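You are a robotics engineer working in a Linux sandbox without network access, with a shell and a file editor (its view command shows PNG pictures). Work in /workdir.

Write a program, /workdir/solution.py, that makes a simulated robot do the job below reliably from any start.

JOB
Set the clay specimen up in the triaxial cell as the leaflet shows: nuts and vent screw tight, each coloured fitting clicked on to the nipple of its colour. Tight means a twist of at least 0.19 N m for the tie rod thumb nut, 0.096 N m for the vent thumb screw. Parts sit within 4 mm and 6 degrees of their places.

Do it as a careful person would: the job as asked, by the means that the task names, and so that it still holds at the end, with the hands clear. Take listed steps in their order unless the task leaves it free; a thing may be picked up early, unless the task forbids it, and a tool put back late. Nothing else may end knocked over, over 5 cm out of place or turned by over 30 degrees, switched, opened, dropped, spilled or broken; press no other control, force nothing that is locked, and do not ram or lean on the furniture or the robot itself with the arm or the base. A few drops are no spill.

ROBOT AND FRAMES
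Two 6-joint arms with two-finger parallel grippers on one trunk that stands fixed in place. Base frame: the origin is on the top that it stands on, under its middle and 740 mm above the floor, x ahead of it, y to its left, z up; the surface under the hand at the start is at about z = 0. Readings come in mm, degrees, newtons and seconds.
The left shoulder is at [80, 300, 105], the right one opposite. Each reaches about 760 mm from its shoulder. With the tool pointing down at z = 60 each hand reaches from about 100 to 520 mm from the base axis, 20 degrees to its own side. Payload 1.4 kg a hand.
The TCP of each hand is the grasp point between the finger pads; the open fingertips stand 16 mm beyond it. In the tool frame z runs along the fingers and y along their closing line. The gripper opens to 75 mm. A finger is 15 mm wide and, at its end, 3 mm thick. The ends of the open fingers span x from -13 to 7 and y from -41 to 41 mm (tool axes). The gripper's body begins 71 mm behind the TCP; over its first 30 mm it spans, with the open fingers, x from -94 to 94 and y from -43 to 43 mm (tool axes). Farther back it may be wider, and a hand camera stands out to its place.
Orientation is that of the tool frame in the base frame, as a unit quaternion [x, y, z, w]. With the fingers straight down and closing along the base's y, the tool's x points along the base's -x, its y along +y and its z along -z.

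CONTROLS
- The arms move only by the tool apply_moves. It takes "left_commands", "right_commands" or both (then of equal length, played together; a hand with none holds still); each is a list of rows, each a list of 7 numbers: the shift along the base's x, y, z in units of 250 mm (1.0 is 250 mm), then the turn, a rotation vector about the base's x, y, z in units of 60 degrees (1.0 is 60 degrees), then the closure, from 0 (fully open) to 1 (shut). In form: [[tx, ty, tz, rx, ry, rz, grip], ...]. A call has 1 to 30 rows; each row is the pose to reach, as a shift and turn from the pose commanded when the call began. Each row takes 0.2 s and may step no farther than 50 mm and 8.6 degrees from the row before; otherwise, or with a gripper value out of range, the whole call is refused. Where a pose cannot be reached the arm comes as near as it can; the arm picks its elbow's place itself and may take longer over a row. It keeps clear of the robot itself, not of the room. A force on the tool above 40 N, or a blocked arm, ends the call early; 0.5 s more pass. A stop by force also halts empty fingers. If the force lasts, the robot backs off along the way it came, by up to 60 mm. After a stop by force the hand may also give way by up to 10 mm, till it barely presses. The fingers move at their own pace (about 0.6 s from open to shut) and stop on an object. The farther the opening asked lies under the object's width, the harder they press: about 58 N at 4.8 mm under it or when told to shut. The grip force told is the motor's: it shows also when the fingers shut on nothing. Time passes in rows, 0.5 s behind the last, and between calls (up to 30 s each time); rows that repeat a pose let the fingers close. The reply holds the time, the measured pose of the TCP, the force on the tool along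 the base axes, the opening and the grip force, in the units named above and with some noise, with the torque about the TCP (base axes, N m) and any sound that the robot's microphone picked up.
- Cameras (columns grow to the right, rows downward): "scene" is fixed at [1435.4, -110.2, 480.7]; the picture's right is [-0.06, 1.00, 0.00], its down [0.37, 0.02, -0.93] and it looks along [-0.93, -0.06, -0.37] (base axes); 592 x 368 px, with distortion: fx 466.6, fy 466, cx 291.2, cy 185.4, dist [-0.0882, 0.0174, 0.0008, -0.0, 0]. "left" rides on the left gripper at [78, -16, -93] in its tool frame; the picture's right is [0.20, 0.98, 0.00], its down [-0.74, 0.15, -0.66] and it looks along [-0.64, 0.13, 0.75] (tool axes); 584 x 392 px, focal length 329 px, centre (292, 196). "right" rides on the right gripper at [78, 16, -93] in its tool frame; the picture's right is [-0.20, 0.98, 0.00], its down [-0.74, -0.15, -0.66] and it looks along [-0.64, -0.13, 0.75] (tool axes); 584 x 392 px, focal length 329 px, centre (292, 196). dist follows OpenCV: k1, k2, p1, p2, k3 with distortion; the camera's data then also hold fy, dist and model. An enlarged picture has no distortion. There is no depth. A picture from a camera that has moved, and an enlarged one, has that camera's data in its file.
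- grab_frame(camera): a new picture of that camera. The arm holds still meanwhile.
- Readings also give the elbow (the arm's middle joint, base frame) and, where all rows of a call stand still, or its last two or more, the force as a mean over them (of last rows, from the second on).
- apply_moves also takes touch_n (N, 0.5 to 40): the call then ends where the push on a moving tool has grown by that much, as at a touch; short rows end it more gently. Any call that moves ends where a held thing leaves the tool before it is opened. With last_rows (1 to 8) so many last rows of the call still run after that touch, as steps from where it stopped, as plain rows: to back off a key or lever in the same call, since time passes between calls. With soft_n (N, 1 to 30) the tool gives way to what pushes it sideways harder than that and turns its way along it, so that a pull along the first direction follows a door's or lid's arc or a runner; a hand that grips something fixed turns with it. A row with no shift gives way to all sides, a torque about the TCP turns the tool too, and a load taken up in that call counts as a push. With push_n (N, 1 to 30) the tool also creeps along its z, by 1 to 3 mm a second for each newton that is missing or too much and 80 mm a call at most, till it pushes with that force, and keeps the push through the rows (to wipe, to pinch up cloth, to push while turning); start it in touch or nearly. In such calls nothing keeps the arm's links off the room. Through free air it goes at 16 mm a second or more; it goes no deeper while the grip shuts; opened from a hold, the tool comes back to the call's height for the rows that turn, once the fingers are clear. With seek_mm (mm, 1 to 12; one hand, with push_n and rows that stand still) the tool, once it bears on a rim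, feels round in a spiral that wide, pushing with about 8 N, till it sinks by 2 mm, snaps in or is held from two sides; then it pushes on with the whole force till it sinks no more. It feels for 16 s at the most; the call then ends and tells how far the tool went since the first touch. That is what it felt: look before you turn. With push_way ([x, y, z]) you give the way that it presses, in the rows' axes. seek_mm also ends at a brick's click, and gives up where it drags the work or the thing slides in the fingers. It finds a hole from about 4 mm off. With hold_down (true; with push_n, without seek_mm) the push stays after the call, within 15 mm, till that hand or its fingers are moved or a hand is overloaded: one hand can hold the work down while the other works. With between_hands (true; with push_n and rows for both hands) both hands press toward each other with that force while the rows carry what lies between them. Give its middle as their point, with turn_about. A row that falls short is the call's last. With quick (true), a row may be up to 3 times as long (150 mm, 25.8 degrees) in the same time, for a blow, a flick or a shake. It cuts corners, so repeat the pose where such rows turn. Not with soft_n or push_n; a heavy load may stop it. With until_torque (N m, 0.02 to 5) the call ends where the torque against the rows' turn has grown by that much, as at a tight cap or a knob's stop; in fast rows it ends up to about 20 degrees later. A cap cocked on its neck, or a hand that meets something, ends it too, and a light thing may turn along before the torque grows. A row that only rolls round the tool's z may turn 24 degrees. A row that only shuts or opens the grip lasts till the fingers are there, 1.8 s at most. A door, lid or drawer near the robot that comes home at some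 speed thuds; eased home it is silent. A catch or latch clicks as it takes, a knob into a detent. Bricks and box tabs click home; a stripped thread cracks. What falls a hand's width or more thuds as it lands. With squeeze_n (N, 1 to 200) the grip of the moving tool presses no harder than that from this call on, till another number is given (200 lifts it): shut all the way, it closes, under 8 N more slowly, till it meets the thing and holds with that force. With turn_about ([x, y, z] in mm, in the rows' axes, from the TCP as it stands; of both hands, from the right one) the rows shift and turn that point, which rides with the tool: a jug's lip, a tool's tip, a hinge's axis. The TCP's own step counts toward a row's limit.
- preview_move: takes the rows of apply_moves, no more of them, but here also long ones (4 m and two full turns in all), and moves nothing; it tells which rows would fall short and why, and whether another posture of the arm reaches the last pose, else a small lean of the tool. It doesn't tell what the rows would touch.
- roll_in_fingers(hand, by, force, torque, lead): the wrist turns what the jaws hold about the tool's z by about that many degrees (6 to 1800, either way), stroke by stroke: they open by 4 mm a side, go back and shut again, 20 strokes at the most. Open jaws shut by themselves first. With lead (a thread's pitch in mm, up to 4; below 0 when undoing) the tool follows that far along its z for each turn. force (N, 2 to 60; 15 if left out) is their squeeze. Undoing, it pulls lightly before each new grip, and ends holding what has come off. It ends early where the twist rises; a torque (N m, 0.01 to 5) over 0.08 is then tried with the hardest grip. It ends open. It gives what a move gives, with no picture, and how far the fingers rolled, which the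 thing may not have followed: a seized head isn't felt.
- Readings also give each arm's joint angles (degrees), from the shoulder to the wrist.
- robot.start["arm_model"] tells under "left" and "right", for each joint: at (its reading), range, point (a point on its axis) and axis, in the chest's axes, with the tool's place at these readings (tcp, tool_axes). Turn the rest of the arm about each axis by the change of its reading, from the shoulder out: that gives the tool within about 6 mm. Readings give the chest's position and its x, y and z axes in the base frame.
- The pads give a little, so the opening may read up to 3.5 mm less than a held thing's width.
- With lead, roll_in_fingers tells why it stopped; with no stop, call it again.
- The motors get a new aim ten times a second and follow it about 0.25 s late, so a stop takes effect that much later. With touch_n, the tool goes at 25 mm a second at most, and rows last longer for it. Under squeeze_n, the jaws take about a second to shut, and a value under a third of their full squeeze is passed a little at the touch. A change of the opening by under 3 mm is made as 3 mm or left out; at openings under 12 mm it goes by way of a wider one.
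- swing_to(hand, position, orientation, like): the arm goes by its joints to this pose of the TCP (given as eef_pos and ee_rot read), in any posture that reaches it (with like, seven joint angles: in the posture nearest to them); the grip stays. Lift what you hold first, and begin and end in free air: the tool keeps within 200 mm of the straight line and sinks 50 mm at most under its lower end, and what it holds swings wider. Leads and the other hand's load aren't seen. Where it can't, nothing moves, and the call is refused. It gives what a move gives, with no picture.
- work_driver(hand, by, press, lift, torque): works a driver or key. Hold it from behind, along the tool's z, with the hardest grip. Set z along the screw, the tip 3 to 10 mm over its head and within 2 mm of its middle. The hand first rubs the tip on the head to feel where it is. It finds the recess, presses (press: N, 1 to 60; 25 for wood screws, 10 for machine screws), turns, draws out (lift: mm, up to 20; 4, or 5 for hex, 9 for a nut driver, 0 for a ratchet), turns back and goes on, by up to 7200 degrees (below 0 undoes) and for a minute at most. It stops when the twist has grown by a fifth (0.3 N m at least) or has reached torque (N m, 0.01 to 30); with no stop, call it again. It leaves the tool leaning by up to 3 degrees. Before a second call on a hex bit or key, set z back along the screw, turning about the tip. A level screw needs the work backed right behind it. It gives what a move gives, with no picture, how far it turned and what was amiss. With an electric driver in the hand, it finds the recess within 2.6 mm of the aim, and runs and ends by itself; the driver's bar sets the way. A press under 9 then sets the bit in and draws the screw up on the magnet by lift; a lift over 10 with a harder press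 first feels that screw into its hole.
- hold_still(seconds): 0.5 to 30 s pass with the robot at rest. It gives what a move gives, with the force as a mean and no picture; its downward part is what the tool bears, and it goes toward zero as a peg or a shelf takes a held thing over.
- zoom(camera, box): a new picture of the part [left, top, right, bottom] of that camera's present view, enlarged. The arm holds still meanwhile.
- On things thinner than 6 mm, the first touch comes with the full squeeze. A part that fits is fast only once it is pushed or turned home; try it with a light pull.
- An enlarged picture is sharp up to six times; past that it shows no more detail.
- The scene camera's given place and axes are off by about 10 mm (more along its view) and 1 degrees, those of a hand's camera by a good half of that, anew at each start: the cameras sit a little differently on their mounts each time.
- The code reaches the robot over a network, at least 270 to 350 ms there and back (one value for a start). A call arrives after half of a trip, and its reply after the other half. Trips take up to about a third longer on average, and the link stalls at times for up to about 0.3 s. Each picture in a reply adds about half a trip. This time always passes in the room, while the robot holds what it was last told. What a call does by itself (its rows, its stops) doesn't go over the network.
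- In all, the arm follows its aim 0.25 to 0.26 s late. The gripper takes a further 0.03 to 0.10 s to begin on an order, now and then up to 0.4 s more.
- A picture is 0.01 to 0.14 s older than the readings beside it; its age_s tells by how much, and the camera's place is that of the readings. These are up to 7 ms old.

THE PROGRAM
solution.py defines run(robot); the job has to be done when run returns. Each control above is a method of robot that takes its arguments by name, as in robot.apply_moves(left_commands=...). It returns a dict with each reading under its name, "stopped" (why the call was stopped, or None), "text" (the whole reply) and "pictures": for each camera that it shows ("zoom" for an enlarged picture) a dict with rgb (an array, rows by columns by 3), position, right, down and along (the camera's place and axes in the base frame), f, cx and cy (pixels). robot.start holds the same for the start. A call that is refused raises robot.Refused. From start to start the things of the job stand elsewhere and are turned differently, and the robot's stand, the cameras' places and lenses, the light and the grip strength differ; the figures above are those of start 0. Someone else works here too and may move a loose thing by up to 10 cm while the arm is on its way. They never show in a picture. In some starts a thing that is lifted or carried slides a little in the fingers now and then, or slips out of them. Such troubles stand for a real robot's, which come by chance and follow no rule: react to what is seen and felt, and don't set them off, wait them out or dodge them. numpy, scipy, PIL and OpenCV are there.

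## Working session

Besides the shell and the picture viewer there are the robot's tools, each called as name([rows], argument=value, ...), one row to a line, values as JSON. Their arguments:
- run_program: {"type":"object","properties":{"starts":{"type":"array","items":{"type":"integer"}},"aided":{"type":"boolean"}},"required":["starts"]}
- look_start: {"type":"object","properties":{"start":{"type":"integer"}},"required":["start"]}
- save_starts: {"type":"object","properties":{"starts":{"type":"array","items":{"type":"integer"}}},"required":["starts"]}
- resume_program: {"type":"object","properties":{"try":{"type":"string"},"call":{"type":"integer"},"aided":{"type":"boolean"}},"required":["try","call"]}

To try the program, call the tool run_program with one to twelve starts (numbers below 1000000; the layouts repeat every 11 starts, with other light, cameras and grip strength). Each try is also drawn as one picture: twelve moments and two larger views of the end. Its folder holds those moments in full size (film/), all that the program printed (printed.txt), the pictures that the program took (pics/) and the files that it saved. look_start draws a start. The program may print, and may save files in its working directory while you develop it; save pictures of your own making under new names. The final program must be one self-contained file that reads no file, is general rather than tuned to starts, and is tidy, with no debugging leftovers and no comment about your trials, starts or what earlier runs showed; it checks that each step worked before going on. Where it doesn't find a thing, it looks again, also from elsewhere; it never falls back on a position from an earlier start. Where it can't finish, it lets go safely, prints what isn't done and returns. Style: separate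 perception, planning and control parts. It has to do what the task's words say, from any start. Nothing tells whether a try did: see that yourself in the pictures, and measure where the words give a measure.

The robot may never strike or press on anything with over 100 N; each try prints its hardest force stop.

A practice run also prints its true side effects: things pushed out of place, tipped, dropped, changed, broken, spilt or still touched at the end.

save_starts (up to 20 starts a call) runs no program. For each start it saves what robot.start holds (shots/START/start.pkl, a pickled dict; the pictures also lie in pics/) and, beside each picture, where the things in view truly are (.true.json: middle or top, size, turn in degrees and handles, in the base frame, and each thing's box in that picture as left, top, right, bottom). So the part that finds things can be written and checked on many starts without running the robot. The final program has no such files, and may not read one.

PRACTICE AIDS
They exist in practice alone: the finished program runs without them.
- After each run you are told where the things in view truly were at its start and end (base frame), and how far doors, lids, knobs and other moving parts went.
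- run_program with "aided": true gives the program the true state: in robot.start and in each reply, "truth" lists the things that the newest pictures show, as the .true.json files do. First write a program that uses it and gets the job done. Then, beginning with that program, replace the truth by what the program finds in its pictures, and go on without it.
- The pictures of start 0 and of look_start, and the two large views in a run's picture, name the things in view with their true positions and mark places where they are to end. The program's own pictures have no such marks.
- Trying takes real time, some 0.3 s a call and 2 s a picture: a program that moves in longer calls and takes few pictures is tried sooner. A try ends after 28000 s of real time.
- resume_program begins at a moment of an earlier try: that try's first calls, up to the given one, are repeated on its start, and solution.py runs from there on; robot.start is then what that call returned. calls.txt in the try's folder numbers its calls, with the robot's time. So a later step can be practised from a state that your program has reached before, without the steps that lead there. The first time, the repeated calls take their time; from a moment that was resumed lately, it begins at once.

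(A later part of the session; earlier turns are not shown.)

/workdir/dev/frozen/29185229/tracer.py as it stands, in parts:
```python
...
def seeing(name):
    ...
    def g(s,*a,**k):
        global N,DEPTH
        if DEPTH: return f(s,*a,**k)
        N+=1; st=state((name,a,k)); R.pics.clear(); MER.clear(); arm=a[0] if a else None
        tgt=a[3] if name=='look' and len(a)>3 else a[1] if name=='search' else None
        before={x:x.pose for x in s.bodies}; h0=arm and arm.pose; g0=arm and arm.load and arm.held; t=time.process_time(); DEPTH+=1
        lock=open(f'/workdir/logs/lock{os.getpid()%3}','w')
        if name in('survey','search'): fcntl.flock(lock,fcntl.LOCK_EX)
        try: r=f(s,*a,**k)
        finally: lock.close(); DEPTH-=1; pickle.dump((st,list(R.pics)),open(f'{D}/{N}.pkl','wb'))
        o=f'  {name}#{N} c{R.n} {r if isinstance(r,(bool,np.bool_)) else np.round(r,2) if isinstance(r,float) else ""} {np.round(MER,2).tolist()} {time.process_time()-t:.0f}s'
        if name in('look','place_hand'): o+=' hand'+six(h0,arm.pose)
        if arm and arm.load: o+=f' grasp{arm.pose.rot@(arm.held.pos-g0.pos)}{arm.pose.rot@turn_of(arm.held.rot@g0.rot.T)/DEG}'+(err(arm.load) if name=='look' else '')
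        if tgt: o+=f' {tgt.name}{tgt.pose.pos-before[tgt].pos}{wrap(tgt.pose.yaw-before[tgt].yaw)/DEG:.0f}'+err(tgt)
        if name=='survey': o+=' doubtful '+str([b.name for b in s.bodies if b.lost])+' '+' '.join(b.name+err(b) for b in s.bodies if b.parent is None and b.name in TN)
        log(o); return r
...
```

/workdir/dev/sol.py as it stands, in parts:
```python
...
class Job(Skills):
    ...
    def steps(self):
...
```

```bash
cd /workdir; sed -i "s/arm=a\[0\] if a else None/arm=a[0] if a and name!='survey' else None/" dev/tracer.py; cat src/j_job.py; cat dev/launch.py dev/ch1.py
```

```text
# =====================================================================================
# The job, in the leaflet's order
# =====================================================================================
TRIES = 6
MISHAPS = (Trouble, ArithmeticError, LookupError, TypeError, ValueError, cv2.error)  # a fit or a plan may break down, too


class Job(Skills):
    """The steps. Each can be begun again after a trouble."""

    def __init__(self, robot):
        super().__init__(robot)
        self.seated, self.unseen, self.rest_home, self.failures = {}, [], None, 0

    def steps(self):
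        rods = range(len(RODS))
        return [
            ('finding the parts', self.find_parts),
            *((f'calibrating the {arm.side} arm', self.calibrate, arm) for arm in (self.right, self.left)),
            ('finding the hidden parts', self.find_hidden),
            *((f'the {colour} fitting', self.connect, colour) for colour in ('red', 'blue', 'yellow')),
            ('setting the chamber aside', self.park, 'chamber'),
            ('setting the specimen aside', self.park_specimen),
            ('setting the loading pad aside', self.park_pad),
            ('the lower disc', self.pile_disc, PEDESTAL_TOP),
            ('the specimen', self.pile, 'specimen', PEDESTAL_TOP + 8),
            ('the upper disc', self.pile_disc, PEDESTAL_TOP + 84),
            ('the loading pad', self.pile, 'pad', PEDESTAL_TOP + 92),
            ('putting the disc rest back', self.return_rest),
            ('the chamber', self.set_chamber),
            ('the head', self.set_head),
            *((f'washer {rod + 1}', self.set_washer, rod) for rod in rods),
            *(step for rod in rods for step in ((f'starting nut {rod + 1}', self.start_nut, rod),
                                                (f'running nut {rod + 1} down', self.run_nut, rod))),
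            ('tightening the nuts', self.tighten_nuts),
            ('starting the vent screw', self.start_vent),
            ('running the vent screw down', self.run_vent),
            ('tightening the vent screw', self.tighten_vent),
            ('the ram', self.set_ram),
        ]

    def carry_out(self, step, *arguments):
        """Tries a step till it works; after every second trouble with a new grip."""
        for self.failures in range(TRIES):
            try:
                return step(*arguments)
            except MISHAPS as trouble:
                if self.failures == TRIES - 1:
                    raise
                with suppress(*MISHAPS):
                    self.stop_watching()
                    for arm in (self.right, self.left):
                        if arm.load and (self.failures % 2 or isinstance(trouble, BadHold)):
                            self.put_back(arm)

    def seat(self, at, **how):
        return Seat(Pose(None, at), self.plan.named('base'), **how)

    def top(self):
        return self.plan.named('base').pose((0, 0, ROD_TOP - 8))

    def watch_top(self):
        """After repeated troubles the left arm stays away, as it may be what hinders the right one."""
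        if self.failures % 3 < 2:
            self.watch(self.top())

    def bring(self, arm, name, seat):
        """Has the arm hold a loose part of this name, gripped so that it can go to the seat."""
        if arm.load is None:
            loose = [body for body in self.sight.bodies if body.name == name and body not in self.seated.values()]
            loose = [body for body in loose if body.lost] or loose
            body = loose[0] if len(loose) == 1 else max(loose, key=lambda body: self.plan.grip(arm, body, [seat])[0])
            self.fetch(arm, body, lambda: self.plan.grip(arm, body, [seat]))
        return arm.load

    def install(self, name, seat, put, height=3.0):
        """Has `put` take a part to its seat, unless one has got there before, and looks whether it is there."""
        def on_seat(part):
            off = part.pose.pos - seat.pose.pos
            stands = part is not arm.load and not part.lost and not part.tipped
            turned = seat.keyed and abs(wrap(part.pose.yaw - seat.pose.yaw)) > 6 * DEG
            return part.name == name and stands and not turned and norm(off[:2]) < 3.3 and abs(off[2]) < height

        arm = self.right
        body = next(filter(on_seat, self.sight.bodies), None) or put(name, seat)
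        doubt = spread(1.5, (1, 1, 0.5 * body.shape.turns))
        for _ in range(2):
            if self.look(arm, body.middle, np.clip(body.shape.extent + 25, 50, 95), body, doubt):
                break
            arm.line(raised(arm.pose, 15, 10))
        else:
            try:
                self.find_again(arm, body)
            except Trouble:
                body.lost = False
                self.unseen.append(name)
        if not on_seat(body):
            body.lost = True
            raise Trouble(f'the {name} is not on its seat')
        self.seated[name, tuple(seat.local.pos)] = body

    def occupant(self, name, seat):
        return self.seated[name, tuple(seat.local.pos)]

    def find_parts(self):
        """Surveys the table. The hands may hide the base, so they are lifted for another try."""
        if self.failures:
            for arm in self.plan.arms:
                arm.line(raised(arm.pose, 10, 30))
        self.sight.survey(self.plan.arms)
        self.plan.mark_table()
        self.insist(not self.plan.named('base').lost, 'the cell base')

    def find_hidden(self):
        for body in self.sight.bodies:
            if body.lost and body.name != 'leaflet':
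                self.find_again(self.left if body.name in NIPPLES else self.right, body)
        self.plan.mark_table()
        self.rest_home = self.plan.named('rest').pose

    def calibrate(self, arm):
        """Learns an arm's errors from pictures of the base out of different postures."""
        arm.model = ArmModel(arm.side)
        arm.locate()
        arm.model.learn(arm.joints, arm.factors, arm.read, np.linalg.inv(spread((4, 4, 2), 100)))
        shots = []
        for posture in self.plan.calibration(arm):
            self.travel(arm, posture, 35, 42)
            arm.pause(0.5)
            shots.append((self.sight.hand_view(arm), arm.joints, arm.slack))
        self.insist(self.sight.learn_mount(arm, [view for view, _, _ in shots]), 'a finger')
        self.insist(self.sight.learn_arm(arm, shots) >= 4, 'the cell base')
        self.stand_aside(arm)

    def connect(self, colour):
        arm, seat = self.left, self.seat((*NIPPLES[colour], NIPPLE_FOOT), way=((0, -2), (0, 35)))
        if colour not in self.seated:
            body, mouth = self.bring(arm, colour, seat), NIPPLE_TOP - NIPPLE_FOOT
            tool = self.way_to(arm, seat)
            self.go(arm, tool(mouth + 20))
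            self.check_hold(arm)
            self.insert(arm, seat, tool, mouth, 55)
            self.descend(arm, tool, 2)
            self.click(arm, tool)
            self.seated[colour] = body
        if arm.load:
            self.leave(arm, seat)
        if len(self.seated) == len(NIPPLES):
            self.stand_aside(arm)

    def park(self, name, spots=None):
        """Stands a part where it is not in the way, or on the best of the spots that a function gives."""
        arm, body = self.right, self.plan.named(name)
        spots = spots or (lambda: self.plan.parking(arm, body))
        if arm.load is None:
            seat = self.fetch(arm, body, lambda: self.plan.grip(arm, body, spots()))
        else:
            seats = self.plan.parking(arm, body)
            seat = seats[self.failures % len(seats)]
        self.stand(arm, seat)
        self.plan.parked.append(body)

    def park_specimen(self):
        """Leaves it where it is, if it is in nothing's way there and can go straight to the pedestal."""
        arm, body = self.right, self.plan.named('specimen')
        if (self.failures or self.plan.off_lanes(arm, body, body.pose.pos[None])[0] < 60
                or self.plan.grip(arm, body, [self.pile_seat(PEDESTAL_TOP + 8)])[0] < 0.45):
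            self.park('specimen')

    def park_pad(self):
        """Frees the post by which the rest is slid."""
        arm, pad = self.right, self.plan.named('pad')
        if arm.load is not pad:
            if pad.at_home and self.plan.reach(arm, pad) < 0.15 + 0.1 * self.failures:
                self.swing_rest()
            if arm.load:
                self.put_back(arm)
        self.park('pad')

    def swing_rest(self):
        """Hooks the ram behind the rest, where the fingers do not reach, and swings its near end in."""
        arm, rest = self.right, self.plan.named('rest')
        self.bring(arm, 'ram', Seat(self.plan.named('ram').pose))
        self.go(arm, raised(self.plan.hook(arm, rest)[0][0], 25, 40))
        self.check_hold(arm)
        self.insist(self.look(arm, rest.pose((70, -10, 15)), 70, rest, spread((1, 1, 0), (0, 0, 1))), 'the disc rest')
        path, goal = self.plan.hook(arm, rest)
        arm.line(raised(path[0], 0, 16), 6)
        for up in (16, 16, 14, 12, 10, 8, 6, 4, 2, 0):
            arm.steer(raised(path[0], 0, up))
        arm.follow(arm.postures(path), 4)
        arm.line(raised(arm.pose, -8, 40), 10)
        rest.place(goal)
        self.relocate(rest)

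    def relocate(self, rest):
        if not self.look(self.right, rest.pose((35, 0, 15)), 90, rest, spread((4, 4, 0), (0, 0, 4))):
            self.find_again(self.right, rest)

    def slide_rest(self, choose):
        arm, rest, post = self.right, self.plan.named('rest'), Pose(None, HOLDS['rest'].at)
        goal = self.fetch(arm, rest, choose)
        path = [between(rest.pose @ post, goal @ post, share) @ (arm.held @ post).inverse()
                for share in np.linspace(0, 1, 16)[1:]]
        try:
            arm.follow(arm.postures(path), 6, hold=1)
            arm.settle(path[-1], 2.0, 3)
        finally:
            if arm.load:
                self.release(arm, Seat(goal), 18)
        arm.line(raised(arm.pose, 12, 36), 10)
        self.relocate(rest)

    def return_rest(self):
        rest = self.plan.named('rest')
        if np.any(np.greater(apart(rest.pose, self.rest_home), (25, 14))):
            self.slide_rest(lambda: self.plan.slide_back(self.right, rest, self.rest_home))
        if np.any(np.greater(apart(rest.pose, self.rest_home), (43, 24))):
            raise Trouble('the disc rest is not back in its place')

    def pile_disc(self, height):
        arm, rest = self.right, self.plan.named('rest')
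        hardest = min((self.plan.reach(arm, disc) for disc in rest.family(self.sight.bodies)[1:]), default=np.inf)
        if arm.load is None and hardest < 0.3 + 0.2 * self.failures:
            self.slide_rest(lambda: self.plan.slide_in(arm, rest))
        self.pile('disc', height)

    def pile_seat(self, height):
        return self.seat((0, 0, height), way=((0, -2), (0, 12), (50, 20), (105, 22)), gate=210)

    def pile(self, name, height):
        self.install(name, self.pile_seat(height), self.put_on_pile)

    def put_on_pile(self, name, seat):
        self.bring(self.right, name, seat)
        return self.stack(self.right, seat)

    def set_chamber(self):
        seat = self.seat((0, 0, PLATE_TOP), way=((0, 0), (0, 40), (0, ROD_TOP - PLATE_TOP + 21)))
        self.install('chamber', seat, self.put_chamber)

    def put_chamber(self, name, seat):
        arm, clear, mouth = self.right, ROD_TOP - PLATE_TOP + 16, SPIGOT_TOP - PLATE_TOP
        self.bring(arm, name, seat)
        tool = self.way_to(arm, seat)
        self.go(arm, tool(clear))
        self.watch_top()
        arm.settle(tool(clear), 1.5)
        if self.eye:
            self.insist(self.look(arm, self.top() + 25 * UP, 110), 'the cell')
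        arm.settle(tool(clear - 3), 1.5)
        for up in np.arange(clear - 10, mouth + 12, -8):
            arm.steer(tool(up), 0.3)
            self.check_free(arm, tool(up))
        self.insert(arm, seat, tool, mouth, 90)
        self.bear_down(arm, tool, 6, 5.5)
        return self.leave(arm, seat)

    def set_head(self):
        height = PLATE_TOP + CHAMBER_HEIGHT
        self.install('head', self.seat((0, 0, height), way=((0, 0), (0, ROD_TOP - height + 18)), keyed=True), self.put_head)

    def put_head(self, name, seat):
        arm, head, lever = self.right, self.plan.named(name), (25, 25, 58)
        if arm.load is None and self.plan.grip(arm, head, [seat])[0] < 0.2:
            self.park(name, lambda: self.plan.stopovers(arm, head, seat))
        tool = self.start_on(name, seat, ROD_TOP - seat.local.pos[2], 90, lever)
        self.descend(arm, tool, 0, lever=lever)
        self.bear_down(arm, tool, 2)
        return self.leave(arm, seat)

    def start_on(self, name, seat, mouth, half=45, lever=(8, 8, 3)):
        """Fetches a part and starts it on the rods or in its hole; gives its way."""
        arm = self.right
        self.bring(arm, name, seat)
        tool = self.way_to(arm, seat)
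        self.go(arm, tool(mouth + 17))
        self.watch_top()
        self.check_hold(arm)
        self.insert(arm, seat, tool, mouth, half, lever)
        return tool

    def rod_seat(self, rod, height):
        return self.seat((*RODS[rod], height), way=((0, 18), (0, ROD_TOP - height + 18)))

    def set_washer(self, rod):
        self.install('washer', self.rod_seat(rod, HEAD_TOP), self.put_washer)

    def put_washer(self, name, seat):
        arm, mouth = self.right, ROD_TOP - HEAD_TOP
        tool = self.start_on(name, seat, mouth)
        self.descend(arm, tool, 5)
        seen = self.look(arm, seat.pose.pos + 8 * UP, 45)
        if not seen or norm(arm.miss(tool(5)) * (1, 1, 0.6)) > 4:
            arm.line(tool(mouth + 14), 6)
            raise BadHold('the washer is not on its rod')
        body = self.release(arm, seat)
        body.place(seat.pose)
        arm.line(raised(arm.pose, 0, 36), 10)
        return body

    def put_screw(self, name, seat):
        """Starts a nut or the vent screw and turns it a little under a light push, so that its thread takes."""
        arm, (mouth, height) = self.right, THREADS[name][:2]
        tool, foot = self.start_on(name, seat, mouth), seat.pose.pos
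        self.descend(arm, tool, height)
        with suppress(Stopped):
            arm.press(tool(height), 2.5)
            poses = [tool(height).turned(turn * DEG * UP, foot) for turn in self.plan.free_turn(arm, tool(height), foot)]
            arm.play([arm.pressing(pose, 2.5) for pose in poses])
            arm.press(poses[-1], 0)
        return self.leave(arm, seat, height)

    def start_nut(self, rod):
        self.install('nut', self.rod_seat(rod, NUT_SEAT), self.put_screw, 11)

    def run_nut(self, rod):
        """A nut that bears on the head before the others are near it would tip the head."""
        seat = self.rod_seat(rod, NUT_SEAT)
        self.run_down(self.right, self.occupant('nut', seat), seat, 0.5)

    def tighten_all(self, screws):
        """Goes round the screws until each is found tight at the first turn."""
        for _ in range(4):
            tight = []
            for body in screws:
                tight.append(self.tighten(self.right, body))
                self.rise_from(self.right, body)
            if all(tight):
                return
        raise Trouble(f'the {screws[0].name} does not stay tight')

    def tighten_nuts(self):
        self.tighten_all([self.occupant('nut', self.rod_seat(rod, NUT_SEAT)) for rod in (2, 1, 0)])

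    def vent_seat(self):
        return self.seat((*VENT_HOLE, HEAD_TOP - 8), way=((0, 3), (0, 28)))

    def start_vent(self):
        self.install('vent screw', self.vent_seat(), self.put_screw, 7.5)

    def run_vent(self):
        self.run_down(self.right, self.plan.named('vent screw'), self.vent_seat(), 0.1)

    def tighten_vent(self):
        self.tighten_all([self.plan.named('vent screw')])

    def set_ram(self):
        self.install('ram', self.seat((0, 0, RAM_FOOT), way=((0, 0), (0, BOSS_MOUTH - RAM_FOOT + 18))), self.put_ram)

    def put_ram(self, name, seat):
        arm, tool = self.right, self.start_on(name, seat, BOSS_MOUTH - RAM_FOOT)
        self.descend(arm, tool, 0)
        self.bear_down(arm, tool, 1.5)
        return self.leave(arm, seat)

    def withdraw(self):
        """Puts down whatever is still in a hand, and takes both arms out of the way."""
        for arm in (self.right, self.left):
            with suppress(*MISHAPS):
                if arm.load:
                    self.put_back(arm)
            with suppress(*MISHAPS):
                if arm.load:
                    self.stand(arm, self.plan.parking(arm, arm.load)[0], np.inf)
            with suppress(*MISHAPS):
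                self.stand_aside(arm)


def run(robot):
    job = Job(robot)
    steps = job.steps()
    for done, (_, *step) in enumerate(steps):
        try:
            job.carry_out(*step)
        except MISHAPS as trouble:
            print(f'Stopped: {trouble}. Not done:', ', '.join(name for name, *_ in steps[done:]))
            break
    job.withdraw()
    if job.unseen:
        print('Put in place, but not seen there afterwards:', ', '.join(job.unseen))
"""python3 launch.py [choose-file]: freezes sol.py + tracer.py and writes solution.py"""
import sys,os,shutil,time,subprocess
subprocess.run(['python3','/workdir/dev/build.py'])
d='/workdir/dev/frozen/'+time.strftime('%d%H%M%S'); os.makedirs(d)
for f in('sol.py','tracer.py'): shutil.copy('/workdir/dev/'+f,d)
ch=open(sys.argv[1]).read() if len(sys.argv)>1 else 'choose=None\n'
open('/workdir/solution.py','w').write(f"import os; os.environ['OMP_NUM_THREADS']='1'\nimport sys; sys.path.insert(0,'{d}')\nimport tracer\nfrom sol import *\n{ch}\ndef run(robot): tracer.run(robot,choose)\n")
subprocess.run(['python3','-c','import solution'],cwd='/workdir'); print(d)
def choose(job,steps,start):
    names=[s[0] for s in steps]; m=start//110
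    if m==0: return steps[:names.index('setting the chamber aside')]
    if m==1: return steps[:4]+steps[7:names.index('the chamber')]
    if m==2: return steps[:4]+steps[names.index('the chamber'):]
    return steps
```

```bash
cd /workdir; cat src/d_sight.py
```

```text
# =====================================================================================
# Perception: taking pictures and keeping the model of the scene in line with them
# =====================================================================================
TABLE_AREA = ((50, -700), (950, 350))
ARM_FEET = [Body('arm foot', SHAPES['arm foot'], Pose(None, (60, y, 0))) for y in (300, -300)]
STANDING = spread((2.5, 2.5, 0.3), 0)
IN_FINGERS = spread((1.2, 0.4, 2), (1.5, 3.5, 1.5))


class Sight:
    """The cameras, and the bodies that they have shown."""

    def __init__(self, robot):
        self.robot, self.bodies = robot, []
        self.lens = robot.start['pictures']
        self.camera = Frame(camera_pose(self.lens['scene']))

    def enlarged(self, camera, frame, point, half):
        """A picture of what lies within about `half` millimetres of a point."""
        lens, seen = self.lens[camera], frame.pose.inverse()(point)
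        size, slope = np.array(lens['rgb'].shape[1::-1]), seen[:2] / seen[2]
        middle = slope * (1 + lens.get('dist', [0])[0] * slope @ slope) * lens['f'] + (lens['cx'], lens['cy'])
        reach = size * np.clip(lens['f'] * half / seen[2] / size[0], 1 / 14, 0.499)
        middle = np.clip(middle, reach, size - reach)
        return self.robot.zoom(camera=camera, box=[*(middle - reach), *(middle + reach)])['pictures']['zoom']

    def scene_view(self, point, half, screens=()):
        return View(self.enlarged('scene', self.camera, point, half), Frame(self.camera.pose), screens)

    def hand_view(self, arm, point=None, half=None, screens=()):
        picture = (self.robot.grab_frame(camera=arm.side)['pictures'][arm.side] if point is None
                   else self.enlarged(arm.side, arm.camera, point, half))
        return View(picture, arm.camera, [*arm.fingers, *screens])

    def panorama(self, arms):
        """The scene camera's view, put together from enlarged pictures."""
        height, width = self.lens['scene']['rgb'].shape[:2]
        boxes = [np.multiply((x, y, x + 1 / 3, y + 1 / 3), (width, height) * 2)
                 for y in (0.163, 0.435, 0.666) for x in (0, 0.222, 0.444, 0.666)]
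        tiles = [self.robot.zoom(camera='scene', box=box.tolist())['pictures']['zoom'] for box in boxes]
        screens = [part for arm in arms for part in (arm.palm, *arm.fingers, *arm.links)]
        return self.with_table(View(stitch(tiles), self.camera, screens))

    def with_table(self, view):
        """Gives a view the table's colour, against which the other colours are judged."""
        points = grid(np.arange(60, 800, 18), np.arange(-420, 250, 18), 0)
        points = points[(points[:, 0] > 300) & (points[:, 1] < 100) | bool(self.bodies)]
        view.table = view.commonest(points[view.sees(points, self.bodies)])
        return view

    def survey(self, arms):
        """Finds all the things in the scene camera's view. Those that remain in doubt count as lost."""
        self.bodies.clear()
        self.camera.local = given = camera_pose(self.lens['scene'])
        view = self.panorama(arms)
        for name, rise in (('head', 15), ('specimen', 8), ('base', 8), ('rest', 3), ('tray', 3), ('leaflet', 0),
                           ('yellow', 0), ('red', 0), ('blue', 0), ('chamber', 0)):
            body = Body(name, SHAPES[name], Pose())
            family = [body] + [Body(part, SHAPES[part], Pose(None, at), body) for part, at in CARRIED.get(name, ())]
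            body.lost = Search([view], family, self.known()).run(*TABLE_AREA, rise) <= FOUND
            self.bodies += family
            if rise:
                self.level(view, given)
        for body in self.bodies:
            if body.lost:
                body.lost = Search([view], body.family(self.bodies), self.known()).run(*TABLE_AREA, 2) <= FOUND
        self.centre_on_trunk(view)
        self.level(view, given)

    def known(self):
        """The bodies whose places are known."""
        return [body for body in self.bodies + ARM_FEET if not body.strayed]

    def landmarks(self):
        """The bodies whose places and edges are known well enough to place a camera by."""
        return [body for body in self.bodies if body.name != 'leaflet' and not body.strayed]

    def centre_on_trunk(self, view):
        """Finds the foot of the robot's trunk and shifts the scene so that it is at the origin."""
        trunk, found = Body('trunk', SHAPES['trunk'], Pose()), []
        for side in range(-48, 49, 12):
            trunk.place(Pose(None, (0, side, 0)))
            fit = Fit([(view, [trunk])], {trunk: spread((15, 15, 0), 0)}, self.bodies)
            found.append((fit.scan(trunk, spread((15, 6, 0), 0)).refine().support()[0], trunk.pose))
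        trunk.place(max(found, key=lambda pair: pair[0])[1])
        self.bodies.append(trunk)
        for frame in [self.camera] + [body for body in self.bodies if body.parent is None]:
            frame.local = frame.local.shifted(-trunk.pose.pos)

    def level(self, view, given):
        """Fits the scene camera's place and the things' places so that they all stand on the table."""
        roots = [body for body in self.bodies if body.parent is None and body.name != 'trunk']
        found = {frame: frame.local for frame in (self.camera, *roots)}
        self.camera.local = given
        for body in roots:
            body.local = upright(body.pose.pos * (1, 1, 0), body.pose.yaw)
        free = {body: spread((80, 80, 0.05), (0, 0, 8 * body.shape.turns)) for body in roots}
        fit = Fit([(view, self.landmarks())], {self.camera: spread((10, 10, 16), 0.8), **free}, self.bodies)
        for frame, local in found.items():
            frame.local = local
        fit.refine((3, 2))

    @staticmethod
    def learn_mount(arm, views):
        """Finds from the fingers how the hand's camera sits on its mount; tells whether they fitted."""
        given, found = camera_mount(arm.side), []
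        for seed, along in enumerate((0, 12, -12, 24, -24, 6, -6, 18, -18, 32, -32)):
            arm.camera.local = given
            fit = Fit([(view, arm.fingers) for view in views], {arm.camera: spread((5, 5, 11), 0.7)})
            arm.camera.local = given @ Pose(None, (0, 0, along))
            fit.scan(arm.camera, spread(5 + seed / 3, 0.7), 1000, seed).refine((8, 5, 3, 2, 2))
            found.append((fit.support()[0], arm.camera.local))
            if found[-1][0] > 0.85:
                break
        support, arm.camera.local = max(found, key=lambda pair: pair[0])
        return support > 0.58

    def learn_arm(self, arm, shots):
        """Finds the arm's errors from the things seen, and gives the number of shots that fitted.

        A shot is a view with the joints' readings and their play.
        """
        now, fitted = (arm.joints, arm.slack), 0
        for view, arm.joints, arm.slack in shots:
            for seed in range(4):
                arm.forget()
                doubt = 1.5 * arm.model.doubt(arm.joints, arm.factors) + spread(1.5, 0.3)
                fit = Fit([(view, self.landmarks())], {arm.hand: 9 * doubt}, self.bodies)
                if fit.scan(arm.hand, doubt, 1500, seed).refine((8, 5, 3, 2, 2)).support()[0] > 0.68:
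                    arm.model.learn(arm.joints, arm.factors, arm.pose, fit.information - fit.stiffness)
                    fitted += 1
                    break
        arm.joints, arm.slack = now
        arm.forget()
        return fitted

    def near(self, point, reach):
        return [body for body in self.bodies if body.name not in ('leaflet', 'trunk')
                and norm(body.middle - point) < body.shape.extent + reach]

    @staticmethod
    def best_fit(sights, free, scans, screens, judge):
        """Fits, and scans wider and wider until the judge finds enough of the edges."""
        start, best = {frame: frame.local for frame in free}, (-1.0, None, None)
        for seed, widen in enumerate((1, 3, 8)):
            for frame, local in start.items():
                frame.local = local
            fit = Fit(sights, {frame: doubt * (widen if frame in scans else 1) for frame, doubt in free.items()}, screens)
            for frame in scans:
                fit.scan(frame, free[frame] * widen, 1200, seed)
            merit = judge(fit.refine((6, 4, 3, 2, 2))) - 0.04 * seed
            best = max(best, (merit, fit, {frame: frame.local for frame in free}), key=lambda tried: tried[0])
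            if best[0] > 0.62:
                break
        merit, fit, found = best
        for frame, local in (found if merit > 0.4 else start).items():
            frame.local = local
        return merit

    def in_hand(self, arm):
        """Corrects the load's place in the fingers. Glass does not show well enough against the room for that."""
        if arm.load.shape.opaque:
            body = arm.load
            most = body.shape.bounds[1][2] - HOLDS[body.name].low
            view = self.hand_view(arm, body.middle - most / 3 * UP, 1.5 * body.shape.extent + 8 + most / 2)
            drops = [(drop, 2.5) for drop in np.arange(5, most + 2, 4.5)]
            self.track(arm, view, [(0, 2), (0, 2), (0, 4), *drops, (0, 7)], self.near(body.middle, 120))

    @staticmethod
    def track(arm, view, guesses, screens):
        """Fits the load in a view of its own hand's camera. A guess is a way that it has slid down, and a spread.

        Lines of the room can pass for a small part's edges, so a slide is believed only where it fits
        clearly better, and most readily one that goes down.
        """
        start, found = arm.grasp.local, [(0.4, arm.grasp.local)]
        for seed, (drop, slide) in enumerate([(0, 0), *guesses]):
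            arm.grasp.local = start.shifted(-drop * arm.pose.rot[2])
            doubt = IN_FINGERS + spread((slide / 5 + drop / 20, 0, slide), (0, slide + drop / 6, 0))
            fit = Fit([(view, [arm.load])], {arm.grasp: doubt}, screens)
            if slide:
                fit.scan(arm.grasp, doubt, 1200, seed)
            share = fit.refine((6, 4, 3, 2, 2)).support()[0]
            across, _, up, _, pitch, _ = start.step_to(arm.grasp.local)
            unlikely = 0.02 * abs(across) + 0.035 * max(up, 0) + 0.025 * np.sqrt(max(-up, 0)) + 0.4 * abs(pitch)
            if abs(up + drop) < 2 + 2 * slide:
                found.append((share - unlikely, arm.grasp.local))
            if max(merit for merit, _ in found) > 0.9 - 0.075 * min(seed, 2):
                break
        arm.grasp.local = max(found, key=lambda pair: pair[0])[1]

    def look(self, arm, point, half, target=None, doubt=STANDING, eye=None):
        """Corrects the hand's frame, its load and the things near a point; tells whether they fitted.

        `doubt` is that of the target's place. `eye` is the other arm, if its camera sees the point too.
        """
        arm.forget()
        things, hand = self.near(point, 1.3 * half), [arm.palm]
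        close, scene = self.hand_view(arm, point, half), self.scene_view(point, max(1.5 * half, 105), hand)
        sights = [(close, things), (scene, things + arm.fingers)]
        free = {arm.hand: arm.model.doubt(arm.joints, arm.factors) + spread(2.5, 0.3), scene.frame: spread(0.5, 0.03)}
        if eye:
            sights.append((self.hand_view(eye, point, max(1.3 * half, 105), hand), things + arm.fingers))
            free[eye.hand] = spread(0.5, 0.06)
        for root in {body.chain()[-1] for body in things} - {arm.hand}:
            free[root] = level_spread(root, (0.8, 0.8, 0), 0.4)
        scans = [arm.hand]
        if arm.load:
            free[arm.grasp] = spread((1.2, 0.25, 1.2), (0.9, 2.9, 0.9))
            if not arm.load.shape.opaque:
                scans.append(arm.grasp)
            elif close.shows(arm.load.middle):
                self.track(arm, close, [(0, 1.5)], things)
        if target:
            free[target] = doubt
            scans.append(target)
        main, height = close if close.shows(point) else scene, arm.pose.pos[2]

        def judge(fit):
            if abs(arm.pose.pos[2] - height) > 8:
                return 0.0
            if target:
                share, count = fit.support(target, main)
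                return share * min(1, count / 20)
            return min(fit.support(view=main)[0], fit.support(arm.load)[0] + 0.1 if arm.load else 1)

        merit = self.best_fit(sights, free, scans, self.bodies, judge)
        for mover in filter(None, (arm, eye)):
            mover.believe()
        if merit > 0.5 and target and target.name == 'head':
            return turn_to_holes(target, (0, 120, 240), (close, scene), things) == 0
        return merit > 0.5

    def place_hand(self, arm):
        """Corrects the hand's frame by all that its camera shows, and gives that view."""
        arm.forget()
        view, things = self.hand_view(arm), self.landmarks()
        doubt = arm.model.doubt(arm.joints, arm.factors) + spread(2.5, 0.3)
        self.best_fit([(view, things)], {arm.hand: doubt}, [arm.hand], things, lambda fit: fit.support()[0])
        arm.believe()
        return view

    def search(self, arm, body, area, arms):
        """Looks for a lost body between two corners. Puts it where it is likely to be and gives that place's merit."""
        family, others, parent, before = body.family(self.bodies), self.known(), body.parent, body.pose
        views = [self.with_table(self.place_hand(arm)), self.panorama(arms)]
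        views = [view for view in views if view.table is not None]
        hints = [pose for pose in (before, body.home.pose) if pose.lean < 5 * DEG and pose.pos[2] > 3]
        body.attach(None)
        found = [(Search(views, family, others, lean).run(*area, hints=() if lean else hints) - 0.03 * bool(lean), body.pose)
                 for lean in (0, *LEANS.get(body.name, ()))]
        merit, pose = max(found, key=lambda pair: pair[0])
        body.lost = merit <= FOUND
        body.place(pose if merit > LIKELY else before)
        if body.footprint[2] > 3:
            gaps = {other: other.shape.gap(other.pose.inverse()([body.footprint]), 12)
                    for other in others if other.name in FLAT_TOP}
            body.attach(min(gaps, key=gaps.get) if min(gaps.values()) < 12 else parent)
        return merit
```

```bash
cd /workdir; cat > dev/ch2.py <<'E'
def choose(job,steps,start):
    return steps[:5] if start<100 else steps
E
python3 dev/launch.py dev/ch2.py
```

```text
/workdir/dev/frozen/29191249
```

run_program(starts=[10])

```text
start 10: the program ran to its end; ended at 175 s after 97 calls; force stops 0; side effects: none; picture: runs/067_start10/film.png
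truly, at the start (base frame, mm): triaxial cell base middle [409.0, -94.0, 99.0], turned 145.0 degrees; porous disc middle [815.0, -264.0, 20.0], turned 128.0 degrees; porous disc middle [772.0, -209.0, 20.0], turned 128.0 degrees; triaxial specimen middle [648.0, -73.0, 38.0], turned 166.0 degrees; loading pad middle [729.0, -154.0, 24.0], turned 128.0 degrees; cell chamber middle [545.0, -268.0, 71.0], turned 119.0 degrees; cell head middle [668.0, -375.0, 18.0], turned 141.0 degrees; loading ram middle [123.0, 129.0, 53.0], turned 121.0 degrees; tie rod thumb nut middle [217.0, -26.0, 16.0], turned 121.0 degrees; tie rod thumb nut middle [186.0, 25.0, 16.0], turned 121.0 degrees; tie rod thumb nut middle [155.0, 76.0, 16.0], turned 121.0 degrees; vent thumb screw middle [183.0, 166.0, 35.0], turned 121.0 degrees; cell line coupler middle [400.0, 222.0, 17.0], turned 120.0 degrees; back line coupler middle [493.0, 89.0, 17.0], turned 119.0 degrees; pore pressure sensor middle [453.0, 174.0, 25.0], turned 161.0 degrees; leaflet middle [466.0, -519.0, 133.0], turned 124.0 degrees
truly, at the end (base frame, mm): triaxial cell base middle [409.0, -94.0, 99.0], turned 145.0 degrees; porous disc middle [815.0, -264.0, 20.0], turned 128.0 degrees; porous disc middle [772.0, -209.0, 20.0], turned 128.0 degrees; triaxial specimen middle [648.0, -73.0, 38.0], turned 166.0 degrees; loading pad middle [729.0, -154.0, 24.0], turned 128.0 degrees; cell chamber middle [545.0, -268.0, 71.0], turned 119.0 degrees; cell head middle [668.0, -375.0, 18.0], turned 141.0 degrees; tie rod washer middle [277.0, 10.0, 19.0], turned 121.0 degrees; tie rod washer middle [246.0, 61.0, 19.0], turned 121.0 degrees; tie rod washer middle [215.0, 112.0, 19.0], turned 121.0 degrees; loading ram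 middle [123.0, 129.0, 53.0], turned 121.0 degrees; tie rod thumb nut middle [217.0, -26.0, 16.0], turned 121.0 degrees; tie rod thumb nut middle [186.0, 25.0, 16.0], turned 121.0 degrees; tie rod thumb nut middle [155.0, 76.0, 16.0], turned 121.0 degrees; vent thumb screw middle [183.0, 166.0, 35.0], turned 121.0 degrees; cell line coupler middle [494.0, -64.0, 44.0], turned 88.0 degrees
```

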